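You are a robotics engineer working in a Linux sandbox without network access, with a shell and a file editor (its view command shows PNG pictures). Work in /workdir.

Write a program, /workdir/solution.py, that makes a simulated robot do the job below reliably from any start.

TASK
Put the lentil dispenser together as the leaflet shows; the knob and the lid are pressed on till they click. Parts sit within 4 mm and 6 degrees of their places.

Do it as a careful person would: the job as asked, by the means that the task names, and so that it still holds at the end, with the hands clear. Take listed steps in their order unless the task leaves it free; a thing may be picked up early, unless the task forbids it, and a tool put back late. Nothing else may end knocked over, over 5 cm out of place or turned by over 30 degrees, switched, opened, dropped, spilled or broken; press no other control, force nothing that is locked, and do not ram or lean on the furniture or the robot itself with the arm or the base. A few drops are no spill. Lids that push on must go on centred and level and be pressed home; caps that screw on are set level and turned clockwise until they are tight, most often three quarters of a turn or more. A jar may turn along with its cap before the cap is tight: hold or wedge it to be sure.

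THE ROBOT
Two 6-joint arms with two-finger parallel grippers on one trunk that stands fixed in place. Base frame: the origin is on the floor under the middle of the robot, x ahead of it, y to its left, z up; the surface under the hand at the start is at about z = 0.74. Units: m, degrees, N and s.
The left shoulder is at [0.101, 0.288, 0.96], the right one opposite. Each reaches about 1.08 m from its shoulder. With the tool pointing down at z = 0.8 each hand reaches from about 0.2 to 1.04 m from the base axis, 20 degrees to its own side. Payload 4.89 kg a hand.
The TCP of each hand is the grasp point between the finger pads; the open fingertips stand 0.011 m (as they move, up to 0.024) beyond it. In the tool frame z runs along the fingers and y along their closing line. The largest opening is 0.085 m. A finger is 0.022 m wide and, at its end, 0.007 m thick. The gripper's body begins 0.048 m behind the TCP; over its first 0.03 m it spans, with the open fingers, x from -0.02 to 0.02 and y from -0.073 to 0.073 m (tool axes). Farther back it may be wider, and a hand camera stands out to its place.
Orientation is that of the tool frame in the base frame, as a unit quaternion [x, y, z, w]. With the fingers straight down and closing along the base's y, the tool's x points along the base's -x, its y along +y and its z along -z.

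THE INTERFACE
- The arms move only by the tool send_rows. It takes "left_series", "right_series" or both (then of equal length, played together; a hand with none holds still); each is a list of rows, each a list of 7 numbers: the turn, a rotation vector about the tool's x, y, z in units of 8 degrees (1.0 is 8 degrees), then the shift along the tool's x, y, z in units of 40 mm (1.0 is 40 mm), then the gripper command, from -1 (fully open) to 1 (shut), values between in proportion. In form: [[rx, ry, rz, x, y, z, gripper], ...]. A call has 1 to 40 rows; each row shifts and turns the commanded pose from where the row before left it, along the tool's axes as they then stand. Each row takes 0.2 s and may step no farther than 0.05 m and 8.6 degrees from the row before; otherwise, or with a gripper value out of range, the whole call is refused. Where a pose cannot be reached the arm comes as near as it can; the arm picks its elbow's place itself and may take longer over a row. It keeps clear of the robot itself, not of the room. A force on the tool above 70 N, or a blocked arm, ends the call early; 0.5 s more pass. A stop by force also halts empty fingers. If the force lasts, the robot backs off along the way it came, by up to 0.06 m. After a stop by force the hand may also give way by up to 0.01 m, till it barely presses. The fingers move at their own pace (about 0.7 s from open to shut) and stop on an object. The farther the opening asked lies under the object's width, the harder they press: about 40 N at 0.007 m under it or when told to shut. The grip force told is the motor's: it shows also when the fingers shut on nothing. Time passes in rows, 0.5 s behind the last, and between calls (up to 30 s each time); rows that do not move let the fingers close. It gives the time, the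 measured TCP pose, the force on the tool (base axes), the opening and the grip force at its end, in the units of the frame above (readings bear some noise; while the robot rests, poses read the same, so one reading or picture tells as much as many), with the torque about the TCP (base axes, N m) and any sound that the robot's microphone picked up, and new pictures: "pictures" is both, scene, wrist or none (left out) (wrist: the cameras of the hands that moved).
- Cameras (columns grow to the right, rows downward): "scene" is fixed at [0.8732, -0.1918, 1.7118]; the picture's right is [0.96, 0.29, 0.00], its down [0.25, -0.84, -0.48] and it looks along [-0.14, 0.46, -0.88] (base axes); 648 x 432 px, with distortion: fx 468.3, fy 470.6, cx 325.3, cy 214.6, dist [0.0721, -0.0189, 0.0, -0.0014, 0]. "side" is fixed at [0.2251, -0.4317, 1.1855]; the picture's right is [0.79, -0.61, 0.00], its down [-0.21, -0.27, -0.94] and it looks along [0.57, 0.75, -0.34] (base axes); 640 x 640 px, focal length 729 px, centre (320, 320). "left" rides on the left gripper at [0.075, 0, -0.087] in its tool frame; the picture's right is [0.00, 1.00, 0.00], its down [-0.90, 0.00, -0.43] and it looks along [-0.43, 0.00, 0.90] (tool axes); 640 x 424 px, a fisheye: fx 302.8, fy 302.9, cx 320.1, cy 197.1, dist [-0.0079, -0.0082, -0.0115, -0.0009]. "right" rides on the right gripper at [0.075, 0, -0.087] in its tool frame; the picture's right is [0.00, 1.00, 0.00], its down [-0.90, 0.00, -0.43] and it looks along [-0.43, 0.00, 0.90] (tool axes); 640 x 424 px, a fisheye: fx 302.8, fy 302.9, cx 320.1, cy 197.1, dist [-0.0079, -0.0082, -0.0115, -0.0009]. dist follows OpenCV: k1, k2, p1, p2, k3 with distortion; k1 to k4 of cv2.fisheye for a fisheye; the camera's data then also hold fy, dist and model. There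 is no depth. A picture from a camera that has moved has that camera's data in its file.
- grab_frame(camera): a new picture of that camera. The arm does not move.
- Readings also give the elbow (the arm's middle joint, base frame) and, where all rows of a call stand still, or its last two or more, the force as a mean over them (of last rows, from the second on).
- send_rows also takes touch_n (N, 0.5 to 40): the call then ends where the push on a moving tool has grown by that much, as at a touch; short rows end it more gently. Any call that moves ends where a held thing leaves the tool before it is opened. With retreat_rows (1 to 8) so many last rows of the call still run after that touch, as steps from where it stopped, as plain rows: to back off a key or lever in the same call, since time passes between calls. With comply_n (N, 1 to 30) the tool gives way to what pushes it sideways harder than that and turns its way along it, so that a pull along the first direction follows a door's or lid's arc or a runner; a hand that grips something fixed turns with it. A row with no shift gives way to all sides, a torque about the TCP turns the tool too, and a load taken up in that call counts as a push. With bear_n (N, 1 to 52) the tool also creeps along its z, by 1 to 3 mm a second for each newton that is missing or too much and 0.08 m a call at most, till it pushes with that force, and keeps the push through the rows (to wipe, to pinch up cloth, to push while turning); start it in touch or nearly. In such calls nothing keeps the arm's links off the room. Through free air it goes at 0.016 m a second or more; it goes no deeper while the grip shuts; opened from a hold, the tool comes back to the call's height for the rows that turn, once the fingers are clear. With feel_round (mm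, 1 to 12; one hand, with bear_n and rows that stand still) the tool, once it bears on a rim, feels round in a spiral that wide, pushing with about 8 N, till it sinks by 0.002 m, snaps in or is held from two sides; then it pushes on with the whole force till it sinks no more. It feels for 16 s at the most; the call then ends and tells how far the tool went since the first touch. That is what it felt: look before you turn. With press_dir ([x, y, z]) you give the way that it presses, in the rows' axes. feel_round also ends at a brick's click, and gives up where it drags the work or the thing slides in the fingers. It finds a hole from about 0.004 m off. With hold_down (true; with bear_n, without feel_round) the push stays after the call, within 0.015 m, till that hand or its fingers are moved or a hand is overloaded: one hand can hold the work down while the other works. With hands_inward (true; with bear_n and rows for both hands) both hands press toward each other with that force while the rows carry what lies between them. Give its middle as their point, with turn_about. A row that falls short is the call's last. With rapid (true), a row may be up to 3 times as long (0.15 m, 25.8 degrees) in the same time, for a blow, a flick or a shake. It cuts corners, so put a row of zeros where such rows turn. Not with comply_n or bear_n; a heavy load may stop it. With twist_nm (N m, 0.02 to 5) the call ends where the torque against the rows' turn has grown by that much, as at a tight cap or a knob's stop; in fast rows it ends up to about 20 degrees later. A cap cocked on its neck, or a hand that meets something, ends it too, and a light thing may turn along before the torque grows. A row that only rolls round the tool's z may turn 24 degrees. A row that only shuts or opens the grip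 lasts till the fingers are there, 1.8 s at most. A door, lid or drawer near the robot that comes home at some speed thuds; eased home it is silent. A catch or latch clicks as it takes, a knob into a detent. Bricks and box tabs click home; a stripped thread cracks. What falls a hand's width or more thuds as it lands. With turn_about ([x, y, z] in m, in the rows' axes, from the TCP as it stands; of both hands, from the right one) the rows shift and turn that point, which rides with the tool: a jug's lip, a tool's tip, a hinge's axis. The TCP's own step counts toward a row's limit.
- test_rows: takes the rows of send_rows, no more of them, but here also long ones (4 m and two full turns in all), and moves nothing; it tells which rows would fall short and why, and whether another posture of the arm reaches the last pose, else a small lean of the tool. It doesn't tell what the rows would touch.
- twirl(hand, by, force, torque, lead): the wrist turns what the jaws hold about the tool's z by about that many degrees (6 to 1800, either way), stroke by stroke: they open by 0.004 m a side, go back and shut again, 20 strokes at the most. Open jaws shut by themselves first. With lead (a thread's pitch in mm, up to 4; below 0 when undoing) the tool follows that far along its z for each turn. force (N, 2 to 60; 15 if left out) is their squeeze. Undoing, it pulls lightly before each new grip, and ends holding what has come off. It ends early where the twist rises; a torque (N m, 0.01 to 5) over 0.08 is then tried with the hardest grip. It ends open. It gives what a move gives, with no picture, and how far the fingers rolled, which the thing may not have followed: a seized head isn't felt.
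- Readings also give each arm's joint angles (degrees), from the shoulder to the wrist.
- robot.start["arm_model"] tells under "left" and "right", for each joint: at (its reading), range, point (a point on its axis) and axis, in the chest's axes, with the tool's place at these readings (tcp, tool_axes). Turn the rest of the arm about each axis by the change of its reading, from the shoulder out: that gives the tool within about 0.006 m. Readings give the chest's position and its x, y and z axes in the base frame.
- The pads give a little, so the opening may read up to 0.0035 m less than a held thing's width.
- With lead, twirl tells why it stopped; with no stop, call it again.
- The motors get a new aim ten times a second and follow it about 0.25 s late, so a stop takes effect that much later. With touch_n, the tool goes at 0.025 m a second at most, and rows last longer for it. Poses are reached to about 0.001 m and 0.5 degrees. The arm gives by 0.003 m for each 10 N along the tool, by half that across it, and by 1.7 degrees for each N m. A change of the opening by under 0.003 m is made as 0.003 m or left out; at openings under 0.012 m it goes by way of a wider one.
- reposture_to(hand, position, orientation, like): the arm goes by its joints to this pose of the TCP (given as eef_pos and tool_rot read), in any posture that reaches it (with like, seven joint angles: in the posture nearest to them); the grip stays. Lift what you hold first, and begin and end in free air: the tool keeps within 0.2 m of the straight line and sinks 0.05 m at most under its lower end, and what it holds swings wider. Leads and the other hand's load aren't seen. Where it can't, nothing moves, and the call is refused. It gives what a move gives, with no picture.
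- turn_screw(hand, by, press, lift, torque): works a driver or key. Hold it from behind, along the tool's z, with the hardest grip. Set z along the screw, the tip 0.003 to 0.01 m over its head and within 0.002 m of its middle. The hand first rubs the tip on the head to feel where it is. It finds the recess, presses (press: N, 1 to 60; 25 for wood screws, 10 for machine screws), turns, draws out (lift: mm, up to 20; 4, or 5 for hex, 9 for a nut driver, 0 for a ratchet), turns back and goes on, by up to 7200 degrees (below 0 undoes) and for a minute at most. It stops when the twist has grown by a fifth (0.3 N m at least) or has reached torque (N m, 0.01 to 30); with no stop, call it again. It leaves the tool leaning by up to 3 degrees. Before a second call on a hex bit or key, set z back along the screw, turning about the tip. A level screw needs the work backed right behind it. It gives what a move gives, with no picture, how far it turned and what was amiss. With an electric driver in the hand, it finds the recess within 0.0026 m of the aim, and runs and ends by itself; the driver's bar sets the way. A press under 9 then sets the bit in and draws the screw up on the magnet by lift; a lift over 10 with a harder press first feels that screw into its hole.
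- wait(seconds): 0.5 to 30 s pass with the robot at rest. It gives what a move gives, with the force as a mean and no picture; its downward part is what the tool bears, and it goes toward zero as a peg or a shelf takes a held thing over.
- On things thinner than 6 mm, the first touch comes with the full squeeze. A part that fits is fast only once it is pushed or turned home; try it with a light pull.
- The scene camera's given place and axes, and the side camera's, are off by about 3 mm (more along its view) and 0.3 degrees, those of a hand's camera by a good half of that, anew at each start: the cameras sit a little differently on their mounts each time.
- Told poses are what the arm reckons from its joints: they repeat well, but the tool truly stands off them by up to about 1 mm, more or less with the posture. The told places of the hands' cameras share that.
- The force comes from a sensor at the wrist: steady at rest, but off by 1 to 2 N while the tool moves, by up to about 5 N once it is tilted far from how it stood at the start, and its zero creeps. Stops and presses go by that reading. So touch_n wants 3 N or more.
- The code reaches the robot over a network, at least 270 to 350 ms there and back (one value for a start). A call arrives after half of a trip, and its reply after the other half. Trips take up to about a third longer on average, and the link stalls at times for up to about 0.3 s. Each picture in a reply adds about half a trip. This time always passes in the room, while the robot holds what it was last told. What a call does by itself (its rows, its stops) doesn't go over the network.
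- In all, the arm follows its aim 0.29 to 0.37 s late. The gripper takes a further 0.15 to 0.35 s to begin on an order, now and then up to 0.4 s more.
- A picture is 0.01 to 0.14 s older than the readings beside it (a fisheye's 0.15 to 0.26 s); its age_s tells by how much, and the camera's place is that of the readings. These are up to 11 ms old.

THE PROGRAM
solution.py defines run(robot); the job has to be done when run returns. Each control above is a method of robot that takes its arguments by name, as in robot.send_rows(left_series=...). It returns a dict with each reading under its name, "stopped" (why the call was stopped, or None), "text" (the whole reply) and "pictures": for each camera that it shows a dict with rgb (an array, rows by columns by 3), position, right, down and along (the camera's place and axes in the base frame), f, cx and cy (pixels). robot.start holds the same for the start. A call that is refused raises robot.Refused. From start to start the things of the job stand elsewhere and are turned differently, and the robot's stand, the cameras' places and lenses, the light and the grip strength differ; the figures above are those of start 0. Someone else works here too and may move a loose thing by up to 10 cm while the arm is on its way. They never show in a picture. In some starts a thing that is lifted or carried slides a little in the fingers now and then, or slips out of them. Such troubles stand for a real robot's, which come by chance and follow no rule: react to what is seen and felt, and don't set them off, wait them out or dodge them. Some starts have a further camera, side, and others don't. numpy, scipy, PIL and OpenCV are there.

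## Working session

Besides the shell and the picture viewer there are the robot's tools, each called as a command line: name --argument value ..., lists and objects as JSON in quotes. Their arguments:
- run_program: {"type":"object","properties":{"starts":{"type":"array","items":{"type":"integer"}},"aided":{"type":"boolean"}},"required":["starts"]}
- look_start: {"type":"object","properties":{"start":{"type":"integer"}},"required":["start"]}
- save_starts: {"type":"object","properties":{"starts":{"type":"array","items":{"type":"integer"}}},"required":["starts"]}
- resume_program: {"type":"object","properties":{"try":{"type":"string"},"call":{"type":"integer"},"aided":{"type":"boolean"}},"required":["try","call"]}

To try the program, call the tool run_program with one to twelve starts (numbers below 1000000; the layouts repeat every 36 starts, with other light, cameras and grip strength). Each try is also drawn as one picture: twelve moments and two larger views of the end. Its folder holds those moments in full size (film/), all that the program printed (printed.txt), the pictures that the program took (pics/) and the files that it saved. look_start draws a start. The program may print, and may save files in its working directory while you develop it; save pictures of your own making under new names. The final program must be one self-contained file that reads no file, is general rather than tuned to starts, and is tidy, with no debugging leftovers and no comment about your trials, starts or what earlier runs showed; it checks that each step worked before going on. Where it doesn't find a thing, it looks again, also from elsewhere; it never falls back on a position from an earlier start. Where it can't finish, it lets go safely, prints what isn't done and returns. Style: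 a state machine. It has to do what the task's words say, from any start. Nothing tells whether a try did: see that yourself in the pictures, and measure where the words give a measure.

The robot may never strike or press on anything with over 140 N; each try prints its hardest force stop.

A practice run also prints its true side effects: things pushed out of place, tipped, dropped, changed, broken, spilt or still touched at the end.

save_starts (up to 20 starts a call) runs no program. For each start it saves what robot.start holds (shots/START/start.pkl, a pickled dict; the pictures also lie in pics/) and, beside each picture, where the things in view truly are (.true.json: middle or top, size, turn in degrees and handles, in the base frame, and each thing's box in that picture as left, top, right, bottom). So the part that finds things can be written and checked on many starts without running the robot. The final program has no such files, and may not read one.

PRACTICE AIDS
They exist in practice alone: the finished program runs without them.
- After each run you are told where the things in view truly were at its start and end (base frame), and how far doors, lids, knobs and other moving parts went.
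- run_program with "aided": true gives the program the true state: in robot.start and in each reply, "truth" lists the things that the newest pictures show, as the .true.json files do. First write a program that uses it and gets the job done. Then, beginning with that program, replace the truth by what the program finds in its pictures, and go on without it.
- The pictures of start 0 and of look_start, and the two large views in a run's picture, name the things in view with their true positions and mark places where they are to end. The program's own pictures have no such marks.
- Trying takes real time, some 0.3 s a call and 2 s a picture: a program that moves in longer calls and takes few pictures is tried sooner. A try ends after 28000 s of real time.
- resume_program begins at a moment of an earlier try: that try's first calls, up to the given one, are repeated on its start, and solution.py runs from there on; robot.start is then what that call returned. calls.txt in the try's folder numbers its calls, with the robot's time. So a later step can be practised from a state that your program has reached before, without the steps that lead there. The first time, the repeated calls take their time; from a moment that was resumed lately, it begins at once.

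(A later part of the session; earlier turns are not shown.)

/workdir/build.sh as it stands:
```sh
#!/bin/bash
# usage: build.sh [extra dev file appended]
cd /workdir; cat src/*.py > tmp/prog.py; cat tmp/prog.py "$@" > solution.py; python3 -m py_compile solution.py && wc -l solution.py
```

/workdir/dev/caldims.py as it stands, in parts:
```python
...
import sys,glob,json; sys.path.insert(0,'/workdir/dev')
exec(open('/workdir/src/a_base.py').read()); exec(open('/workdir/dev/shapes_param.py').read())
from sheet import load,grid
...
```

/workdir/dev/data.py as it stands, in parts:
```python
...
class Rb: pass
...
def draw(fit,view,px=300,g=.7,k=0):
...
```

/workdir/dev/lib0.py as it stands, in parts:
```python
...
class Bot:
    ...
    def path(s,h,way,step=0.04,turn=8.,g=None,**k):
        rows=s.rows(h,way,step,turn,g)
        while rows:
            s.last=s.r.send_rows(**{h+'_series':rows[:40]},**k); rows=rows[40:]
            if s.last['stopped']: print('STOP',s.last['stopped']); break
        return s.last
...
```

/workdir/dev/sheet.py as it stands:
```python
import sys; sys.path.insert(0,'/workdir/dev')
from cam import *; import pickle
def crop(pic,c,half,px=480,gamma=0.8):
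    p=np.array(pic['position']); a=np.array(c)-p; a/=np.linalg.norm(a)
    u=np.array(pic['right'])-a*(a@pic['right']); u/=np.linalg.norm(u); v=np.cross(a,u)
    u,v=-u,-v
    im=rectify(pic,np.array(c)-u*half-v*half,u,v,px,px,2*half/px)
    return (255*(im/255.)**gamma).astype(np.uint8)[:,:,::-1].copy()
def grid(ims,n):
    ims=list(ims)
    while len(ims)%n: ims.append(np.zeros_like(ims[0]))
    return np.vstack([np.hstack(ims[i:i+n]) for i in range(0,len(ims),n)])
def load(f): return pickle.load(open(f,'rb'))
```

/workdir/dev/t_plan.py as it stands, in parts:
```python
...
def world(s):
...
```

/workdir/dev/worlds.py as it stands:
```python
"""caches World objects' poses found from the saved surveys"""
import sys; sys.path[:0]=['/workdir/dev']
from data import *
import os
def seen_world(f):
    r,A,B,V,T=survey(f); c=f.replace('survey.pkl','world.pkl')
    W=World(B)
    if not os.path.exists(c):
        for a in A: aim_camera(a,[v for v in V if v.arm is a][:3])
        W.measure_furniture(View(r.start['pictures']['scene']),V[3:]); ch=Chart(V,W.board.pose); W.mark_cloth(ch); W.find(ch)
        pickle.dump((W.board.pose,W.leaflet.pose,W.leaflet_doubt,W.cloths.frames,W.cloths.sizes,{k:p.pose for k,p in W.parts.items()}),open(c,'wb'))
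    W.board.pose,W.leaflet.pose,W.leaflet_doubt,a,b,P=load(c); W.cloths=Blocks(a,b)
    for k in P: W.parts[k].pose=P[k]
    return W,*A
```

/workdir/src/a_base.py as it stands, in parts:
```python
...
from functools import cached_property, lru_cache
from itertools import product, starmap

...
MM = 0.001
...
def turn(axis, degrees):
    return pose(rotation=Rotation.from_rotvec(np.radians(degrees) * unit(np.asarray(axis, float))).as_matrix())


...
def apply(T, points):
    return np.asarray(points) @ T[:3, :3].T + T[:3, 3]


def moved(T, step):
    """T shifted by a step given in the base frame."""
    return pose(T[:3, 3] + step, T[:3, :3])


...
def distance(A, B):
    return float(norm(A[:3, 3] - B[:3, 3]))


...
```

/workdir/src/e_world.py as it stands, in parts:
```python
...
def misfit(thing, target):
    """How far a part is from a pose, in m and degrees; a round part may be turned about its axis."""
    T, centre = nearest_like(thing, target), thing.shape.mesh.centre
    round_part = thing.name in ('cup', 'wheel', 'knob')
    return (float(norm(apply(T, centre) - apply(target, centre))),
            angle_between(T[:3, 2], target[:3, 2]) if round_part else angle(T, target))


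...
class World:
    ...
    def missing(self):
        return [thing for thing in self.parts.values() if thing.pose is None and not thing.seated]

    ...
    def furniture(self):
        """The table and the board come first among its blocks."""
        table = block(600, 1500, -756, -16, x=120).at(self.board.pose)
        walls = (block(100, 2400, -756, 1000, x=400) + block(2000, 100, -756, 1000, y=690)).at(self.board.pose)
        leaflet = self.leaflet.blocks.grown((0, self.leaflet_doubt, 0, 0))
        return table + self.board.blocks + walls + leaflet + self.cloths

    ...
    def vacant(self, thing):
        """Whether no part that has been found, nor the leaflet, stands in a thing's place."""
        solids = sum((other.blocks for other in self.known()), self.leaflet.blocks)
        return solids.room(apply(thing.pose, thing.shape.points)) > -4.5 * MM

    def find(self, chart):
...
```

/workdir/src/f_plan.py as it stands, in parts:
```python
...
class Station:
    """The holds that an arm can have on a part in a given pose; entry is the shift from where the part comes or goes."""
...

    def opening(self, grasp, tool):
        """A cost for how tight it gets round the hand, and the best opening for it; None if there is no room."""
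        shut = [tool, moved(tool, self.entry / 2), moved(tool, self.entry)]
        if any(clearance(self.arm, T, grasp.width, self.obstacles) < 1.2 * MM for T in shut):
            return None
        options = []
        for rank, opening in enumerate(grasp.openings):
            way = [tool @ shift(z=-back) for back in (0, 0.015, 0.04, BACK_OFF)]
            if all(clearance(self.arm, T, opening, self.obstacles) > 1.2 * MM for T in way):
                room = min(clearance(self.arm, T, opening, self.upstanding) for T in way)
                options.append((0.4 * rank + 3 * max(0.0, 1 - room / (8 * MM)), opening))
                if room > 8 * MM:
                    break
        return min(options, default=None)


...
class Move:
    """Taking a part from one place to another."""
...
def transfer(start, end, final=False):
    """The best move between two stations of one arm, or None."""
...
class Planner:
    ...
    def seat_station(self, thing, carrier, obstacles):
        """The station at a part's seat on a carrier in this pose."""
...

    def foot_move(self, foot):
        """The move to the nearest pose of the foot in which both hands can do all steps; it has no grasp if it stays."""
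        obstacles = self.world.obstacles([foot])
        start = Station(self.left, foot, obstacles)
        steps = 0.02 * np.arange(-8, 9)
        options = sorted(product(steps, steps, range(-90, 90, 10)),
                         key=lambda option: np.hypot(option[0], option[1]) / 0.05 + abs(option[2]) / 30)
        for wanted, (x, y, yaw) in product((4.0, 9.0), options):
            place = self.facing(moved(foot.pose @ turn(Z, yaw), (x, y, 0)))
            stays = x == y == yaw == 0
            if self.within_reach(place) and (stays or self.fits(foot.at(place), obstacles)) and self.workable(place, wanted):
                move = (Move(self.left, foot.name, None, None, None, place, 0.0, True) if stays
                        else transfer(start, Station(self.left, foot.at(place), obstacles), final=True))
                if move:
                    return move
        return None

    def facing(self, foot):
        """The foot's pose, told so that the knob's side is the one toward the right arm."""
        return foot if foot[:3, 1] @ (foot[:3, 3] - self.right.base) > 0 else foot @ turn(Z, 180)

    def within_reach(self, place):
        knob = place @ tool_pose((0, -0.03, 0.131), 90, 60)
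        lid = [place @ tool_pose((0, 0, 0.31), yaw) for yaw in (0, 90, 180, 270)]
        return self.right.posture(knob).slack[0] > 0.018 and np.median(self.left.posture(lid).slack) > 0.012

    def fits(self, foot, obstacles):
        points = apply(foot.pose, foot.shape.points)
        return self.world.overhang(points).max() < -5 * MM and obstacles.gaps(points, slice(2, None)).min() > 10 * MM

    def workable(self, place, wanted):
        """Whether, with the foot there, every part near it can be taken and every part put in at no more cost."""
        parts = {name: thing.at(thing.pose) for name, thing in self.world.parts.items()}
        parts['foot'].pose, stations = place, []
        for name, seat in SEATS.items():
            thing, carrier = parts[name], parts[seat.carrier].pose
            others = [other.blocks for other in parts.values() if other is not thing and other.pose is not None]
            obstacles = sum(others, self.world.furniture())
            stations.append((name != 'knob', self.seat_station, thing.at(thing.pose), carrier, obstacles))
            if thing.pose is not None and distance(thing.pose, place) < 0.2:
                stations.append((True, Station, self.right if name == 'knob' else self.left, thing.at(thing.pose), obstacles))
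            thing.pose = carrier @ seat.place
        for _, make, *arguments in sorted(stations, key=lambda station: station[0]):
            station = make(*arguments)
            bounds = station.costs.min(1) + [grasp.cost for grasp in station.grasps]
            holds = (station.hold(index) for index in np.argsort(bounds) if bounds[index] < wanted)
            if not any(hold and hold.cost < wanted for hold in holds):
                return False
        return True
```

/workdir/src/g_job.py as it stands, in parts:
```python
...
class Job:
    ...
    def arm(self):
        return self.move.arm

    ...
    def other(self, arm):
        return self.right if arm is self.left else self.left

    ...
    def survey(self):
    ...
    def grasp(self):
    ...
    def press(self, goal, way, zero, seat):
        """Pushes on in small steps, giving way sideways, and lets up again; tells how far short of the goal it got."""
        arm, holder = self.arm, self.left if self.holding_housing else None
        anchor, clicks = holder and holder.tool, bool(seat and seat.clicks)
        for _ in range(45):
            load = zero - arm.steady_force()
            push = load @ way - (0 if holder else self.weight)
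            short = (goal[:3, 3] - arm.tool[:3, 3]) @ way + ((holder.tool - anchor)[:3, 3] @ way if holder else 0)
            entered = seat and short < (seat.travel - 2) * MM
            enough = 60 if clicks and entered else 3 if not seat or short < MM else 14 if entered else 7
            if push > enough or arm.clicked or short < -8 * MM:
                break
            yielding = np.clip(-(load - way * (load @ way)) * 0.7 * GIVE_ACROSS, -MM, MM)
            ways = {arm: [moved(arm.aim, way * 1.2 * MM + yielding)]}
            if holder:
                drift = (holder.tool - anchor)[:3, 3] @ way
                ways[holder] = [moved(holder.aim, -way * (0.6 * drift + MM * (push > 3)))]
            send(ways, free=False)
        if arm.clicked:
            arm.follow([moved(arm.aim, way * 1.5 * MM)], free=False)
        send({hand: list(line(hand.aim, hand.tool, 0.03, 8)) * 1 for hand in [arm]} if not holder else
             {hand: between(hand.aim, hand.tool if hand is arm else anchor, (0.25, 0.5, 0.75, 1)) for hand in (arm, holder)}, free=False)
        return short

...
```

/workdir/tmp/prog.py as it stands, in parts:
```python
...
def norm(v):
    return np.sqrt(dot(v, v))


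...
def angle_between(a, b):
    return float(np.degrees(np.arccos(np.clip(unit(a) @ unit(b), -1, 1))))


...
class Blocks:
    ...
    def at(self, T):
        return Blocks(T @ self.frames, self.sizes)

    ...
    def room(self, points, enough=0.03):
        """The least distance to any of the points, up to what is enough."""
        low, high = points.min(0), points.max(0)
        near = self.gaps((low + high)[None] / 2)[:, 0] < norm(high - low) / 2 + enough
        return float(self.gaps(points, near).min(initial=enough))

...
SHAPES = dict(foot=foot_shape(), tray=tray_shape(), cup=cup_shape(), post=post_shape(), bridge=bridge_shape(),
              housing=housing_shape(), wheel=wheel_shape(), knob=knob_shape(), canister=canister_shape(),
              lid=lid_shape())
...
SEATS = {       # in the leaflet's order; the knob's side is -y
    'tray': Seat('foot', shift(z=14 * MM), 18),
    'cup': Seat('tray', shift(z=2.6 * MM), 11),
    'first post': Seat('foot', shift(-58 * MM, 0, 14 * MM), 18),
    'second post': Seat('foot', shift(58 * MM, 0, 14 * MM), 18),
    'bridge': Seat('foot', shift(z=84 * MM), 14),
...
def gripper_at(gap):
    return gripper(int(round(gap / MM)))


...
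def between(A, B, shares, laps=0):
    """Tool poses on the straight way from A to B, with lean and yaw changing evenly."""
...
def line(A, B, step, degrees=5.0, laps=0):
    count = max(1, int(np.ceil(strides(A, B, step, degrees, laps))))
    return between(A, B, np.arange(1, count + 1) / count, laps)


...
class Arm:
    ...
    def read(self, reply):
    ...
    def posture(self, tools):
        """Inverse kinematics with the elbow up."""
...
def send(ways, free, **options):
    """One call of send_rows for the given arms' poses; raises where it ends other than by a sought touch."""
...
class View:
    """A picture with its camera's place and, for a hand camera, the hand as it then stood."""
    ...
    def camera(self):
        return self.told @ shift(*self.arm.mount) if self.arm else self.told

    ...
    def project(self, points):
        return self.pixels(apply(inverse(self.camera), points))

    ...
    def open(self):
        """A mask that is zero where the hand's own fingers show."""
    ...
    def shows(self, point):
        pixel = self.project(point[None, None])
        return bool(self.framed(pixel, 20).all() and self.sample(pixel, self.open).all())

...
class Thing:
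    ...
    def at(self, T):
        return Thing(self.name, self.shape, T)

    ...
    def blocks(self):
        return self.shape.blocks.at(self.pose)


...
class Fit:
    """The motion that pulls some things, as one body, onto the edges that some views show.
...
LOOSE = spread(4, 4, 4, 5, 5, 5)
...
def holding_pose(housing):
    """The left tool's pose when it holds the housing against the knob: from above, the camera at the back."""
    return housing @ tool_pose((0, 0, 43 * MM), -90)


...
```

```bash
cd /workdir; python3 - <<'E'
import re
def sub(f,a,b):
    s=open(f).read(); assert s.count(a)==1,(f,a,s.count(a)); open(f,'w').write(s.replace(a,b))
sub('src/e_world.py',"""        return solids.room(apply(thing.pose, thing.shape.points)) > -4.5 * MM
""","""        return (solids.room(apply(thing.pose, thing.shape.points)) > -4.5 * MM
                and solids.room(thing.blocks.frames[:, :3, 3]) > -2 * MM)
""")
s=open('src/f_plan.py').read()
a=s.index('    def foot_move'); b=s.index('    def facing')
s=s[:a]+'''    def foot_move(self, foot):
        """The move to the nearest pose of the foot in which the hands can do all steps; if it stays, without grasp."""
        obstacles = self.world.obstacles([foot])
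        start = Station(self.left, foot, obstacles)
        steps = 0.02 * np.arange(-8, 9)
        options = sorted(product(steps, steps, range(-90, 90, 10)),
                         key=lambda option: np.hypot(option[0], option[1]) / 0.05 + abs(option[2]) / 30)

        def moves():
            for x, y, yaw in options:
                place = self.facing(moved(foot.pose @ turn(Z, yaw), (x, y, 0)))
                if self.within_reach(place) and x == y == yaw == 0:
                    yield Move(self.left, foot.name, None, None, None, place, 0.0, True)
                elif self.within_reach(place) and self.fits(foot.at(place), obstacles):
                    yield transfer(start, Station(self.left, foot.at(place), obstacles), final=True)

        tried = []
        for move in islice(filter(None, moves()), 25):
            tried.append((self.hardship(move.goal), move))
            if tried[-1][0] == 0:
                break
        return min(tried, key=lambda trial: trial[0], default=(0, None))[1]

'''+s[b:]
a=s.index('    def workable')
s=s[:a]+'''    def hardship(self, place):
        """How awkward it is, with the foot there, to take the parts near it and to put all parts in; 0 if easy."""
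        parts = {name: thing.at(thing.pose) for name, thing in self.world.parts.items()}
        parts['foot'].pose, total = place, 0.0
        for name, seat in SEATS.items():
            thing, carrier = parts[name], parts[seat.carrier].pose
            others = [other.blocks for other in parts.values() if other is not thing and other.pose is not None]
            obstacles = sum(others, self.world.furniture())
            station = self.seat_station(thing, carrier, obstacles)
            total += 3 * station.hardship()
            if thing.pose is not None and distance(thing.pose, place) < 0.2:
                total += min(Station(arm, thing, obstacles).hardship() for arm in {station.arm, self.left})
            thing.pose = carrier @ seat.place
        return total
'''
s=s.replace('''    def opening(self, grasp, tool):''','''    def hardship(self, easy=4.0, hopeless=12.0):
        """By how much its best hold costs more than an easy one."""
        bounds, best = self.costs.min(1) + [grasp.cost for grasp in self.grasps], hopeless
        for index in np.argsort(bounds):
            if best <= max(easy, bounds[index]):
                break
            hold = self.hold(index)
            best = min(best, hold.cost) if hold else best
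        return max(0.0, best - easy)

    def opening(self, grasp, tool):''')
open('src/f_plan.py','w').write(s)
sub('src/a_base.py','from itertools import product, starmap','from itertools import islice, product, starmap')
sub('src/g_job.py',"""        send({hand: list(line(hand.aim, hand.tool, 0.03, 8)) * 1 for hand in [arm]} if not holder else
             {hand: between(hand.aim, hand.tool if hand is arm else anchor, (0.25, 0.5, 0.75, 1)) for hand in (arm, holder)}, free=False)
""","""        eased = {arm: arm.tool, holder: anchor} if holder else {arm: arm.tool}
        send({hand: between(hand.aim, T, (0.3, 0.7, 1)) for hand, T in eased.items()}, free=False)
""")
E
./build.sh; rm runs/*/world.pkl; time python3 dev/t_plan.py 24 9 0 8 21 28 35 20 3 5 & python3 - <<'E'
import sys; sys.path[:0]=['/workdir/dev']
from worlds import *
for f in sorted(glob.glob('/workdir/runs/01[34]*/survey.pkl')):
    W,L,R=seen_world(f); P=Planner(W,L,R); t=time.time(); foot=W.parts['foot']; m=P.foot_move(foot)
    print(f[14:26],[p.name for p in W.missing()],round(distance(W.parts['first post'].pose,W.parts['second post'].pose),3),m and (round(distance(m.goal,foot.pose),3),round(misfit(foot,m.goal)[1]),P.hardship(m.goal)),round(time.time()-t),flush=True)
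E
wait
```

```text
1948 solution.py
24 foot d0 a0 3s
9 foot d0 a10 0s
0 foot d0 a0 0s | cup>l 11/45 c3
8 | hous>l 15/15 c1 4s foot d63 a10 0s
21 foot d45 a20 0s
28 foot d57 a50 1s
35 foot d0 a20 0s | brid>l 30/30 c3 | lid>r 15/15 c1
20 foot d0 a20 0s
3 foot d0 a0 0s
5 foot d0 a0 0s
013_start0/s [] 0.061 (0.0, 0, 0.0) 3
013_start15/ [] 0.06 (0.0, 10, 0.0) 0
013_start17/ [] 0.06 (0.028, 20, 0.0) 0
013_start26/ [] 0.061 (0.0, 10, 0.0) 0
014_start40/ [] 0.06 (0.0, 10, 0.0) 0
014_start44/ [] 0.06 None 3
014_start48/ [] 0.059 (0.072, 0, 0.0) 0
014_start56/ [] 0.06 (0.0, 20, 0.0) 0
014_start57/ [] 0.059 (0.045, 20, 0.0) 1
014_start60/ [] 0.06 (0.0, 0, 0.0) 1
014_start65/ [] 0.059 (0.0, 10, 0.0) 1
014_start71/ [] 0.06 (0.0, 20, 0.0) 0
real	0m18.715s
user	0m17.881s
sys	0m0.293s
```

```bash
cd /workdir; ./build.sh dev/probe.py
```

```text
2007 solution.py
```

run_program --starts '[9]' --aided true

```text
start 9: the program ran to its end; ended at 991 s after 567 calls; force stops 0; side effects: none; picture: runs/016_start9/film.png
truly, at the start (base frame, m): dispenser foot middle [0.774, 0.32, 0.772], turned -90.0 degrees; spill tray middle [0.764, 0.464, 0.762], turned 178.0 degrees; catch cup middle [0.774, 0.7, 0.777], turned 124.0 degrees; post middle [0.699, 0.455, 0.798], turned -90.0 degrees; post middle [0.699, 0.515, 0.798], turned -90.0 degrees; bridge middle [0.918, 0.642, 0.759], turned 138.0 degrees; wheel housing middle [0.849, 0.185, 0.787], turned -90.0 degrees; paddle wheel middle [0.713, 0.185, 0.775], turned -90.0 degrees; canister middle [0.829, 0.051, 0.794], turned 2.0 degrees; turning knob middle [0.675, 0.083, 0.766], turned -84.0 degrees; canister lid middle [0.681, -0.031, 0.769], turned -90.0 degrees; checked napkin middle [0.82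, -0.192, 0.761], its own corners [[0.827, -0.147, 0.741], [0.717, -0.17, 0.742], [0.845, -0.2, 0.78], [0.909, -0.246, 0.741]], 27% lying open
truly, at the end (base frame, m): dispenser foot middle [0.775, 0.319, 0.772], turned -80.0 degrees; spill tray middle [0.776, 0.318, 0.776], turned 100.0 degrees; catch cup middle [0.777, 0.318, 0.795], turned 101.0 degrees; post middle [0.765, 0.376, 0.812], turned -80.0 degrees; post middle [0.785, 0.262, 0.812], turned -80.0 degrees; bridge middle [0.775, 0.318, 0.85], turned 100.0 degrees; wheel housing middle [0.775, 0.319, 0.879], turned -80.0 degrees; paddle wheel middle [0.769, 0.319, 0.887], turned -80.0 degrees; canister middle [0.829, 0.051, 0.794], turned 2.0 degrees; turning knob middle [0.656, 0.097, 0.766], turned -84.0 degrees; canister lid middle [0.681, -0.031, 0.769], turned -90.0 degrees; door lever middle [0.489, 0.972, 1.021], turned to -0.0 degrees (shut 0.0, open 40.0); checked napkin middle [0.82, -0.192, 0.761], its own corners [[0.827, -0.147, 0.741], [0.717, -0.17, 0.742], [0.845, -0.2, 0.78], [0.909, -0.246, 0.741]], 27% lying open
truly, parts that move: door lever turns from 0 (shut) to 40 (open) degrees: -0 at the start, -0 to -0 on the way, -0 at the end
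[421 t737] choose knob right final=True lean 15/75 open 52 c1.1
[423 t740] approach 0.83 knob[ 2.9 -0.6  0. ] y-85 t0
[430 t753] grasp 0.60 knob[ 2.4 -0.6 -0.2] y-85 t0 gap28.5 w0.6
hold_housing: the left hand has no clear way
[436 t761] aim 0.63 0.56 0.56 knob[ 2.3  0.7 -1. ] y-84 t3 hous[-0.4  0.   0.8] y-80 t0 slip[ 2.6 -0.1  1.7  0.  -3.3 -0. ]
     press -0.9:1/0 -0.9:3/1 -1.0:5/1 lat [-0.1 -0.1 -1. ]
check: the knob is not seen where it should be
[448 t781] check 0.56 0.75  hous[-0.4  0.   0.8] y-80 t0 tw[ 1.9  0.4  0.  -0.   0.   0. ]
[456 t797] search missing []
[456 t797] choose knob right final=True lean 15/75 open 52 c1.1
[458 t802] approach 0.80 knob[ 2.9  0.4 -0.1] y-84 t0
[465 t816] grasp 0.63 knob[ 2.8  0.2 -0.3] y-84 t0 gap28.5 w0.2
hold_housing: the left hand has no clear way
[474 t828] aim 0.61 0.65 0.65 knob[ 3.1  0.2 -2.6] y-84 t2 hous[-0.4  0.   0.8] y-80 t0 slip[ 1.6 -0.1  2.4  0.  -2.5  0. ]
     press -2.1:1/1 -2.1:4/0 lat [-0.3 -0.3 -2.1]
[487 t849] check 0.65 0.77 knob[2.3 0.5 0. ] y-84 t0 hous[-0.4  0.   0.8] y-80 t0 tw[ 1.2  0.5  0.   0.  -0.   0.1]
[487 t849] choose knob right final=True lean 15/75 open 52 c1.1
[489 t852] approach 0.81 knob[2.7 0.2 0. ] y-84 t0
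[499 t870] grasp 0.60 knob[ 2.3  0.1 -0.2] y-84 t0 gap28.5 w0.9
hold_housing: the left hand has no clear way
[506 t879] aim 0.61 0.61 0.61 knob[ 2.3  0.2 -2. ] y-84 t3 hous[-0.4  0.   0.8] y-80 t0 slip[ 1.4 -0.   2.6  0.  -2.3  0. ]
     press -2.3:0/0 -2.3:3/0 -2.4:5/1 lat [ 0.3  0.5 -2.4]
check: the knob is not seen where it should be
[518 t899] check 0.61 0.77  hous[-0.4  0.   0.8] y-80 t0 tw[ 1.8  0.7  0.   0.   0.  -0. ]
[526 t914] search missing []
[526 t914] choose knob right final=True lean 15/75 open 52 c1.1
[528 t920] approach 0.80 knob[ 2.9 -0.2 -0.2] y-84 t0
[535 t933] grasp 0.76 knob[ 2.4  0.1 -0.3] y-84 t0 gap28.0 w0.6
hold_housing: the left hand has no clear way
[542 t942] aim 0.61 0.62 0.61 knob[ 2.7 -0.  -1.7] y-84 t2 hous[-0.4  0.   0.8] y-80 t0 slip[ 1.6 -0.   2.   0.  -2.6  0.1]
     press -1.9:1/0 -1.9:3/1 -1.9:5/1 lat [-0.2  0.5 -1.9]
[554 t963] check 0.61 0.76 knob[ 2.2 -0.4  0. ] y-85 t0 hous[-0.4  0.   0.8] y-80 t0 tw[ 1.1  0.6  0.  -0.  -0.   0. ]
[554 t963] choose knob right final=True lean 15/75 open 52 c1.1
[556 t966] approach 0.82 knob[ 2.5 -0.2  0. ] y-85 t0
[563 t979] grasp 0.62 knob[ 2.3 -0.3 -0.2] y-85 t0 gap28.5 w1.2
hold_housing: the left hand has no clear way
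Not done: the knob, the canister, the lid.
real s 1376 setbacks {'knob': 8}
```

```bash
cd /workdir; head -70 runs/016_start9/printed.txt
```

```text
[20 t42] survey missing [] cpu12
[20 t42] choose foot left final=True lean 0/0 open 46 c0.0
[22 t60] approach 0.74 foot[-0.6 -1.1 -0.6] y-90 t0
[30 t75] grasp 0.68 foot[ 0.2 -1.1 -0.5] y-90 t0 gap22.0 w13.1
[32 t77] aim 0.68 0.67 0.67 foot[ 0.4 -0.1  0.2] y-80 t1 slip[-0.3 -0.1  0.4 -0.6  0.7  0.3]
     press 2.3:-0/1 1.7:2/1 1.2:2/1 0.2:4/2 -0.1:5/3 -0.2:10/1 -0.2:13/1 -0.2:16/1 -0.2:20/2 lat [-0.4  0.6 -0.2]
[59 t120] check 0.67 0.72 foot[ 0.1 -0.6 -0.5] y-80 t0 tw[-0.1 -0.4 -0.1 -0.   0.  -0.1]
[59 t120] choose tray left final=True lean 0/0 open 85 c0.6
[61 t123] approach 0.94 tray[ 0.3 -0.8 -0.2] y178 t0
[68 t137] grasp 0.68 tray[ 0.5 -1.   0.4] y178 t0 gap80.0 w1.6
[70 t142] aim 0.61 0.66 0.73 tray[-0.4 -1.  -0.7] y100 t0 foot[ 0.3  0.1 -0.7] y-80 t0 slip[ 0.1  0.   0.1  0.   0.  -0. ]
     press 0.1:0/1 0.1:3/1 0.1:5/1 lat [-0.3 -0.  -0. ]
the tray is in its place
[84 t165] check 0.82 0.73 tray[ 0.2 -0.8 -0.1] y100 t0 foot[ 0.2  0.2 -0.6] y-80 t0 tw[-0.2  0.   0.4  0.4  0.1 -0.4]
[84 t165] choose cup left final=True lean 0/0 open 78 c0.0
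[86 t170] approach 0.55 cup[ 0.6 -1.2 -0.2] y124 t0
[95 t188] grasp 0.58 cup[ 0.4 -1.   0.1] y124 t0 gap52.7 w1.5
[97 t193] aim 0.73 0.73 0.61 cup[ 0.  -0.2  0.4] y104 t0 tray[ 0.3 -1.   0.2] y100 t0 slip[ 0.2  0.  -0.5  0.1 -0.3 -0.1]
     press 2.3:1/0 2.3:3/1 2.2:5/1 2.2:7/1 2.2:9/1 2.2:13/1 2.1:15/1 2.1:17/1 lat [ 0.4 -0.7  2.3]
the cup stopped 2.1 mm short
[121 t230] aim 0.73 0.74 0.65 cup[-0.8 -0.9  0.5] y104 t1 tray[ 0.6 -0.3  0.1] y100 t0 slip[ 0.   0.  -0.1  0.1  0.1 -0.1]
     press 2.5:0/0 2.4:3/0 2.4:5/1 2.3:7/1 2.3:8/0 2.2:12/1 2.4:14/1 2.4:16/1 lat [ 1.1 -0.3  2.5]
the cup stopped 2.4 mm short
[144 t266] aim 0.73 0.73 0.58 cup[-0.9 -0.8  1.1] y103 t0 tray[ 0.  -0.6 -0.1] y100 t0 slip[ 0.   0.  -0.1  0.1 -0.1 -0.1]
     press 3.0:1/0 2.9:3/1 2.8:5/1 2.8:7/2 2.7:9/1 2.6:13/2 2.6:14/0 2.5:16/0 lat [-0.1  0.   2.8]
the cup stopped 2.5 mm short
[168 t303] aim 0.74 0.73 0.57 cup[-0.4 -0.5  1.2] y103 t1 tray[ 0.2 -0.7 -0.2] y100 t0 slip[ 0.1 -0.  -0.2  0.1  0.2 -0.1]
     press 2.9:0/1 2.8:3/1 2.8:5/0 2.8:7/1 2.7:11/2 2.7:13/2 2.6:15/1 2.4:16/1 lat [ 0.9 -0.2  2.5]
the cup stopped 2.4 mm short
[190 t337] aim 0.71 0.71 0.53 cup[-0.  -1.3  0.8] y102 t0 tray[-0.8  0.2 -0.1] y100 t0 slip[-0.1 -0.  -0.3 -0.1 -0.2 -0.1]
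     press 2.7:0/1 1.8:0/1 1.3:2/1 1.3:5/1 1.3:7/1 1.1:9/2 1.1:11/0 1.0:15/0 lat [ 0.5 -0.5  1.3]
the cup is in its place
[215 t376] check 0.64 0.46 cup[-2.9 -0.2 -1.9] y101 t0 tray[-1.9 -0.2 -0. ] y100 t0 tw[ 1.6 -0.1  0.1  0.1  0.6 -0. ]
[215 t376] choose first post left final=True lean 0/0 open 34 c0.0
[217 t380] approach 0.51 firs[-0.5 -0.8  0.2] y-90 t0
[224 t393] grasp 0.43 firs[-0.2 -1.4  0.3] y-90 t0 gap10.0 w0.8
[226 t396] aim 0.72 0.76 0.49 firs[-0.2 -0.8  0.1] y-81 t0 foot[ 0.  -0.2 -0.4] y-80 t0 slip[-0.  -0.   0.1  0.2 -0.1 -0.1]
     press 15.2:-0/0 14.0:0/1 12.9:0/1 11.3:0/1 10.3:0/0 9.4:0/0 8.2:1/0 6.6:0/0 5.6:0/0 4.5:0/0 3.5:0/0 1.5:1/0 0.7:1/0 0.7:3/1 0.7:5/1 lat [-1.1 -0.   0.7]
the first post is in its place
[265 t456] check 0.57 0.61 firs[-0.6 -1.6  0. ] y-80 t0 foot[-0.9 -0.7 -0. ] y-80 t0 tw[-0.3  0.   0.   0.1  0.1  0.1]
[265 t456] choose second post left final=True lean 0/0 open 34 c0.0
[267 t460] approach 0.58 seco[-0.4 -1.1 -0.1] y-90 t0
[275 t475] grasp 0.61 seco[ 0.1 -0.9  0.3] y-90 t0 gap10.0 w0.9
[277 t480] aim 0.65 0.63 0.58 seco[-0.4 -0.5  0.6] y-80 t0 foot[ 0.1 -0.8 -0.2] y-80 t0 slip[0.  0.1 0.3 0.  0.4 0.1]
     press 14.1:-0/3 13.5:0/1 12.4:0/1 10.7:0/0 9.7:0/0 8.7:-0/1 7.3:-0/1 6.0:-0/1 5.2:-0/0 4.1:-0/0 2.3:-0/0 1.1:-0/0 0.3:1/1 0.3:2/1 0.3:6/1 lat [-0.5  0.6  0.3]
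the second post is in its place
[313 t536] check 0.62 0.71 seco[-0.5 -1.3 -0.4] y-80 t0 foot[-0.5 -1.2 -0.4] y-80 t0 tw[ 0.1  0.2  0.1 -0.2  0.1 -0. ]
[313 t536] choose bridge left final=True lean 8/15 open 85 c0.9
[315 t541] approach 0.72 brid[-0.7 -0.8  1.7] y138 t8
[325 t559] grasp 0.75 brid[ 0.  -0.8  0.9] y138 t8 gap63.5 w0.9
[327 t564] aim 0.72 0.72 0.71 brid[ 0.2 -0.2 -0. ] y100 t1 foot[-0.2 -0.3 -0.1] y-80 t0 slip[ 0.3 -0.1 -0.2 -0.2 -0.1  0.2]
     press 0.6:1/1 0.4:3/1 0.6:6/1 lat [-1.6 -0.9  1. ]
the bridge is in its place
[342 t589] check 0.68 0.61 brid[ 0.5 -0.5  0.2] y100 t0 foot[-0.6 -0.5  0.2] y-80 t0 tw[-0.4 -0.5  0.3  0.6  0.1 -0.6]
[342 t589] choose housing left final=True lean 0/0 open 80 c0.0
[344 t594] approach 0.66 hous[-0.2 -1.2  0.8] y-90 t0
[351 t608] grasp 0.70 hous[-0.  -1.3  0.6] y-90 t0 gap56.0 w0.4
[353 t613] aim 0.75 0.75 0.56 hous[ 0.4 -0.9  0.5] y-80 t0 brid[-0.4 -1.2  0. ] y100 t0 slip[-0.1 -0.   0.4  0.1  0.4  0.2]
     press 0.3:0/0 0.2:3/0 0.1:4/0 lat [0.4 0.4 0.2]
the housing is in its place
[368 t638] check 0.58 0.80 hous[-0.7 -1.6  0.1] y-80 t0 brid[-0.8 -0.5  0.1] y100 t0 tw[ 0.4  0.2  0.6 -0.1  0.4  0. ]
[368 t638] choose wheel left final=True lean 0/0 open 85 c0.2
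[370 t644] approach 0.51 whee[-0.1 -1.1 -0.7] y-90 t90
[377 t658] grasp 0.68 whee[ 0.  -1.4 -0.6] y-90 t90 gap75.5 w0.5
[379 t662] aim 0.70 0.69 0.67 whee[ 0.5 -1.3 -1.5] y-80 t90 hous[-0.2 -0.7  0.5] y-80 t0 slip[ 0.  -0.2  0.4 -0.   0.9  0.2]
     press -1.5:1/0 -1.5:3/0 -1.6:5/0 lat [ 0.2  0.2 -1.5]
the wheel is in its place
[391 t684] check 0.69 0.53 whee[-0.5 -0.   0.9] y-80 t90 hous[-0.4  0.   0.8] y-80 t0 tw[-0.1  0.2 -0.3 -0.  -0.1 -0. ]
[391 t684] choose knob right final=True lean 15/75 open 52 c1.1
[394 t693] approach 0.82 knob[ 2.7 -0.4 -0.1] y-84 t0
```

View /workdir/runs/016_start9/film.png

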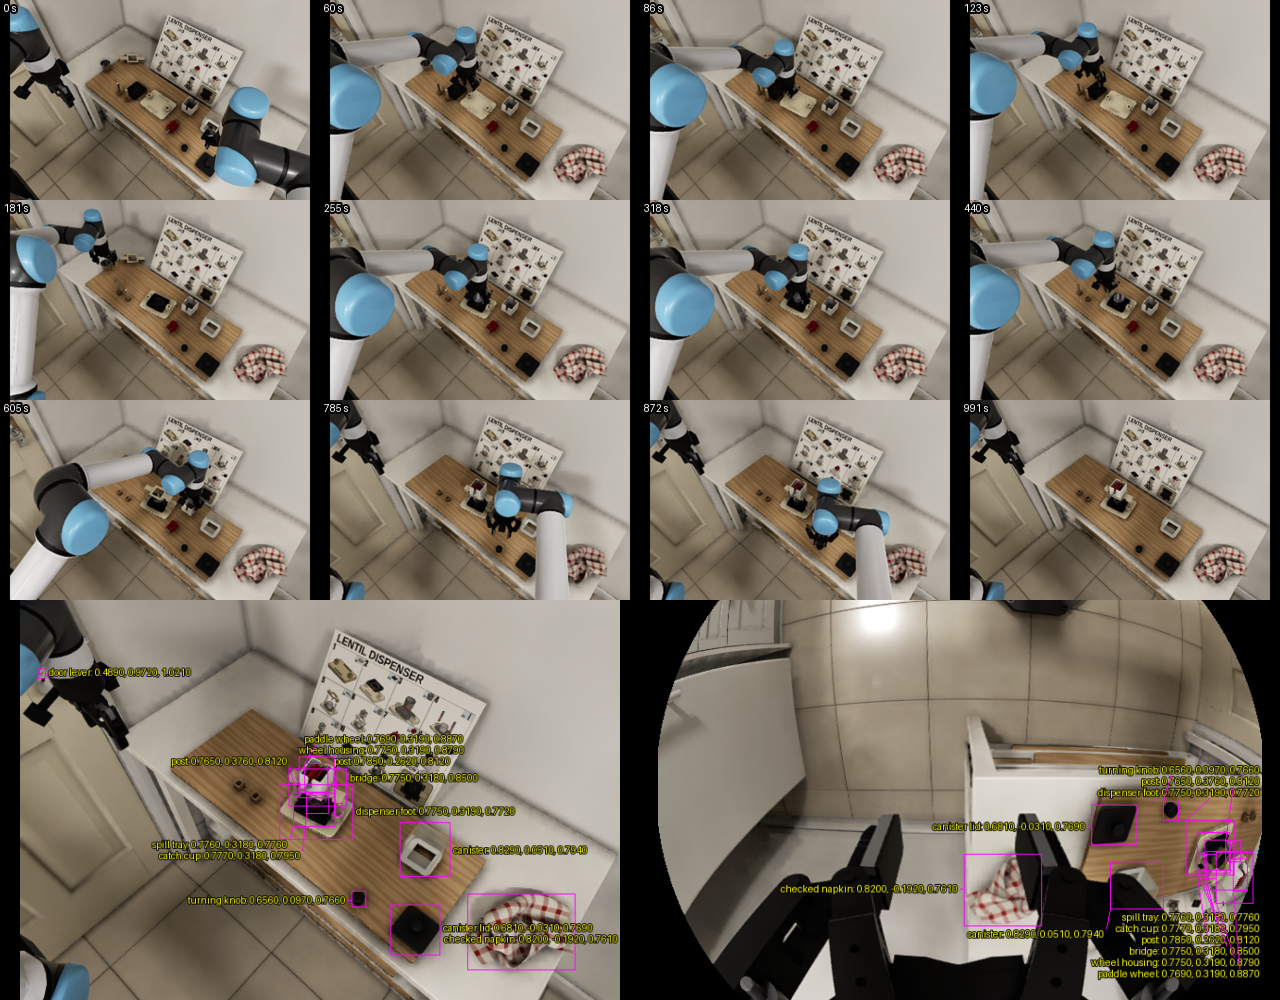

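```bash
cd /workdir; cat > tmp/t7.py <<'E'
import sys; sys.path[:0]=['/workdir/dev']
from data import *
np.set_printoptions(suppress=True,precision=3)
d=load('runs/016_start9/log.pkl'); r=Rb(); r.start=d['start']
for j in r.start['arm_model']['left']['joints'] if isinstance(r.start['arm_model']['left'],dict) and 'joints' in r.start['arm_model']['left'] else r.start['arm_model']['left']: print(j)
L,R=Arm(r,'left'),Arm(r,'right')
e=[e for e in d['log'] if e['name']=='knob'][0]
H=e['poses']['housing']; T=holding_pose(H); print(T); p=L.posture(T); print(p.slack,p.roll)
E
python3 tmp/t7.py; tail -n +1 runs/016_start9/calls.txt | sed -n 20,60p | cut -c1-150; ls runs/016_start9 runs/016_start9/pics | head -30
```

```text
at
range
point
axis
slides
tcp
tool_axes
[[ 0.985  0.17  -0.003  0.775]
 [ 0.17  -0.985  0.001  0.319]
 [-0.003 -0.002 -1.     0.892]
 [ 0.     0.     0.     1.   ]]
[-1.] [172.819]
20 42.0 s grab_frame
21 59.9 s send_rows
22 60.3 s grab_frame
23 62.5 s send_rows
24 64.0 s send_rows
25 66.8 s send_rows
26 67.2 s grab_frame
27 69.1 s send_rows
28 71.1 s send_rows
29 73.3 s send_rows
30 75.0 s send_rows
31 76.9 s send_rows
32 77.2 s grab_frame
33 79.3 s send_rows
34 80.8 s send_rows
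35 82.3 s send_rows
36 83.8 s send_rows
37 85.5 s send_rows
38 87.6 s send_rows
39 89.3 s send_rows
40 90.6 s send_rows
41 92.4 s send_rows
42 93.7 s send_rows
43 95.5 s send_rows
44 96.8 s send_rows
45 98.4 s send_rows
46 99.7 s send_rows
47 101.4 s send_rows
48 102.7 s send_rows
49 104.6 s send_rows
50 105.8 s send_rows
51 107.5 s send_rows
52 108.8 s send_rows
53 110.5 s send_rows
54 111.8 s send_rows
55 113.5 s send_rows
56 115.1 s send_rows
57 117.2 s send_rows
58 119.7 s send_rows
59 120.2 s grab_frame
60 122.9 s send_rows
runs/016_start9:
calls.txt
film
film.png
log.pkl
pics
printed.txt
solution.py

runs/016_start9/pics:
000_left.json
000_left.png
000_right.json
000_right.png
000_scene.json
000_scene.png
000_side.json
000_side.png
004_right.json
004_right.png
006_right.json
006_right.png
009_right.json
009_right.png
013_left.json
013_left.png
015_left.json
015_left.png
018_left.json
018_left.png
```

```bash
cd /workdir; python3 - <<'E'
import pickle
s=pickle.load(open('shots/0/start.pkl','rb'))
print(s['arm_model']['left']['range'],s['arm_model']['left']['at']); print(s['arm_model']['right']['range'])
E
python3 - <<'E'
import re,collections
t0=0;d=[]
for l in open('/workdir/runs/016_start9/calls.txt'):
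    m=re.match(r'(\d+) ([\d.]+) s (\w+)',l)
    if m: d.append((int(m[1]),float(m[2])-t0,m[3])); t0=float(m[2])
print(' '.join(f'{x[1]:.1f}' if x[2][0]=='s' else '|' for x in d[:130]))
E
```

```text
[[-170.0, 170.0], [-95.0, 112.0], [0.0, 0.0], [2.0, 164.0], [-66.0, 273.0], [-170.0, 170.0], [-175.0, 175.0]] [-17.23, -1.12, 0.0, 99.92, 98.78, 90.02, -17.25]
[[-170.0, 170.0], [-95.0, 112.0], [0.0, 0.0], [2.0, 164.0], [-66.0, 273.0], [-170.0, 170.0], [-175.0, 175.0]]
2.6 2.8 | 3.3 | 3.3 | 4.1 4.3 | 3.7 | 3.9 | 3.2 | 3.7 | 3.7 | 17.9 | 2.2 1.5 2.8 | 1.9 2.0 2.2 1.7 1.9 | 2.1 1.5 1.5 1.5 1.7 2.1 1.7 1.3 1.8 1.3 1.8 1.3 1.6 1.3 1.7 1.3 1.9 1.2 1.7 1.3 1.7 1.3 1.7 1.6 2.1 2.5 | 2.7 | 2.2 2.9 | 2.0 2.6 1.9 1.7 4.7 | 2.3 1.5 1.5 1.7 2.4 1.7 1.2 1.7 1.4 1.7 1.6 1.9 2.5 | 4.9 | 2.2 1.5 1.5 2.8 | 1.9 2.8 1.9 1.6 5.6 | 2.2 1.6 1.5 1.6 1.7 2.0 1.8 1.3 1.7 1.2 1.7 1.3 1.7 1.3 1.7 1.4 1.7 1.3 1.9 1.3 1.6 1.8 1.8 | 2.2 1.6 1.5 1.7 2.0 1.7 1.3 1.7 1.2
```

```bash
cd /workdir; cat >> dev/data.py <<'E'
def logged(f):
    """log entries of a probe run, each with a View"""
    d=load(f if f.endswith('pkl') else f'/workdir/{f}/log.pkl'); r=Rb(); r.start=d['start']
    for e in d['log']:
        a=Arm(r,e['side']); a.gap=e['gap']; a.mount=d['mounts'][e['side']]; e['view']=View(e['pic'],a)
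        e['view'].hands.append((gripper_at(e['other'][1])[2],e['other'][0]))
    return d['log']
def zoom(view,c,half,px=400,g=.6):
    u=view.project(c); s=px/(2*half*view.picture['f']/norm(c-view.camera[:3,3]))
    im=cv2.warpAffine(view.picture['rgb'],np.array([[s,0,px/2-u[0]*s],[0,s,px/2-u[1]*s]]),(px,px),flags=cv2.INTER_CUBIC)
    return (255*(im/255.)**g).astype(np.uint8)[:,:,::-1].copy()
E
cat > tmp/t8.py <<'E'
import sys; sys.path[:0]=['/workdir/dev']
from data import *
L=logged('runs/016_start9'); ims=[];im2=[]
for e in [e for e in L if e['name']=='knob' and e['state'] in('approach','grasp','aim')][:4]:
    th=Thing('knob',SHAPES['knob'],e.get('after',e['poses'])['knob']); v=e['view']
    ims.append(zoom(v,th.centre,.024,320,.45)); im2.append(draw(Fit([th],LOOSE,[v]),v,320,.45))
cv2.imwrite('tmp/a.png',grid(ims+im2,4))
E
python3 tmp/t8.py
```

```text
(no output)
```

View /workdir/tmp/a.png

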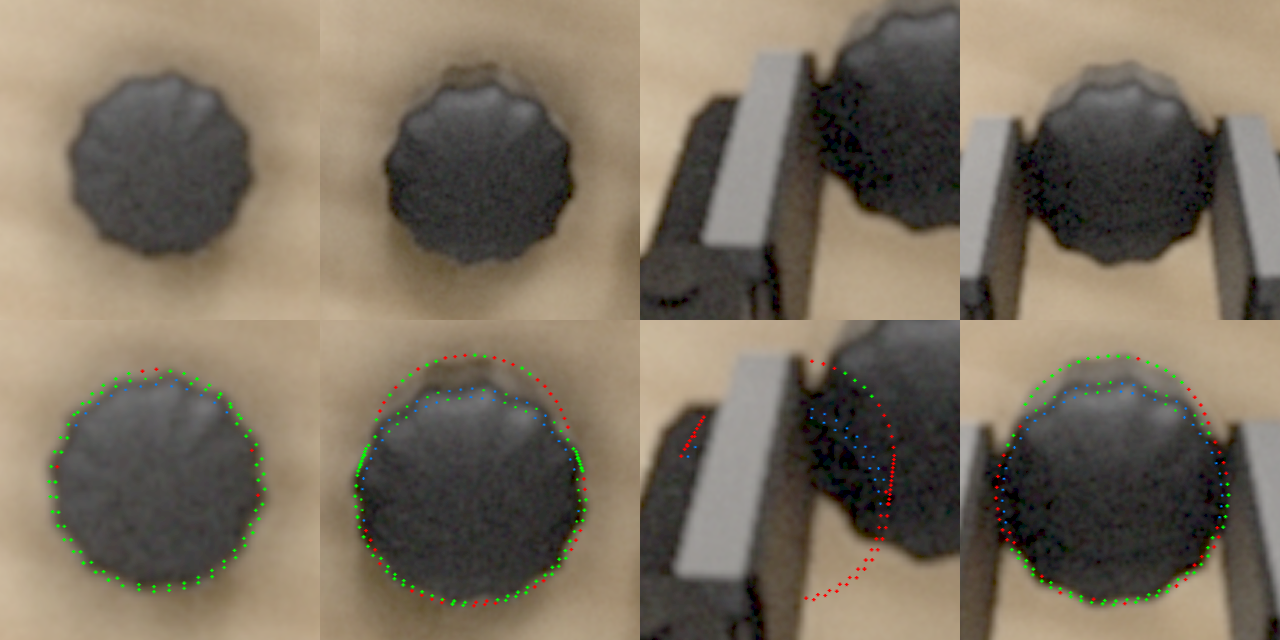

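```bash
cd /workdir; ls runs/005_start9/*.pkl runs/004_start9/*.pkl runs/00[89]_start24/*.pkl runs/010*/*.pkl 2>/dev/null | xargs -n1 basename | tr '\n' ' '; cat > tmp/t8.py <<'E'
import sys; sys.path[:0]=['/workdir/dev']
from data import *
L=logged('runs/016_start9'); c=[]
for e in L:
    t=[t for t in e['truth'] if t['name']=='turning knob']
    if t:
        p=np.array(t[0]['centre']); v=e['view']; d=v.camera[:3,3]-p
        if v.shows(p): c.append((angle_between(d,Z),norm(d),v,p,e['n']))
print([(round(a),round(d,2),n) for a,d,_,_,n in c])
c=[x for x in c if x[0]>35]; c.sort(key=lambda x:x[1])
cv2.imwrite('tmp/a.png',grid([zoom(x[2],x[3],.024,320,.45) for x in c[:8]],4))
E
python3 tmp/t8.py
```

```text
bridge_0.pkl bridge_1.pkl bridge_2.pkl bridge_3.pkl can_0.pkl can_1.pkl can_2.pkl can_3.pkl cup_0.pkl cup_1.pkl cup_2.pkl cup_3.pkl foot_0.pkl foot_1.pkl foot_2.pkl foot_3.pkl housing_0.pkl housing_1.pkl housing_2.pkl housing_3.pkl knob_0.pkl knob_1.pkl knob_2.pkl knob_3.pkl lid_0.pkl lid_1.pkl lid_2.pkl lid_3.pkl post_0.pkl post_1.pkl post_2.pkl post_3.pkl tray_0.pkl tray_1.pkl tray_2.pkl tray_3.pkl wheel_0.pkl wheel_1.pkl wheel_2.pkl wheel_3.pkl wheel_4.pkl bridge_in.pkl bridge_u0.pkl bridge_u1.pkl can_in.pkl can_u0.pkl can_u1.pkl housing_0.pkl housing_1.pkl housing_2.pkl housing_3.pkl housing_in.pkl housing_u0.pkl housing_u1.pkl knob_in.pkl knob_u0.pkl knob_u1.pkl lid_in.pkl lid_u0.pkl lid_u1.pkl holdview.pkl knobview.pkl pinch0.pkl pinch1.pkl [(20, np.float64(0.3), 5), (32, np.float64(0.33), 7), (38, np.float64(0.36), 10), (34, np.float64(0.34), 12), (47, np.float64(0.3), 215), (49, np.float64(0.37), 265), (42, np.float64(0.34), 353), (37, np.float64(0.37), 368), (47, np.float64(0.25), 370), (6, np.float64(0.19), 394), (17, np.float64(0.13), 397), (17, np.float64(0.13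), 405), (15, np.float64(0.13), 409), (4, np.float64(0.19), 421), (6, np.float64(0.19), 423), (17, np.float64(0.13), 426), (17, np.float64(0.13), 434), (14, np.float64(0.13), 436), (2, np.float64(0.19), 448), (17, np.float64(0.29), 452), (17, np.float64(0.29), 454), (18, np.float64(0.29), 456), (6, np.float64(0.19), 458), (17, np.float64(0.13), 461), (17, np.float64(0.13), 469), (15, np.float64(0.13), 474), (4, np.float64(0.19), 487), (6, np.float64(0.19), 489), (17, np.float64(0.13), 495), (17, np.float64(0.13), 503), (15, np.float64(0.13), 506), (4, np.float64(0.19), 518), (17, np.float64(0.28), 522), (17, np.float64(0.29), 524), (18, np.float64(0.29), 526), (6, np.float64(0.19), 528), (17, np.float64(0.13), 531), (18, np.float64(0.13), 539), (15, np.float64(0.13), 542), (4, np.float64(0.19), 554), (6, np.float64(0.19), 556), (17, np.float64(0.13), 559)]
```

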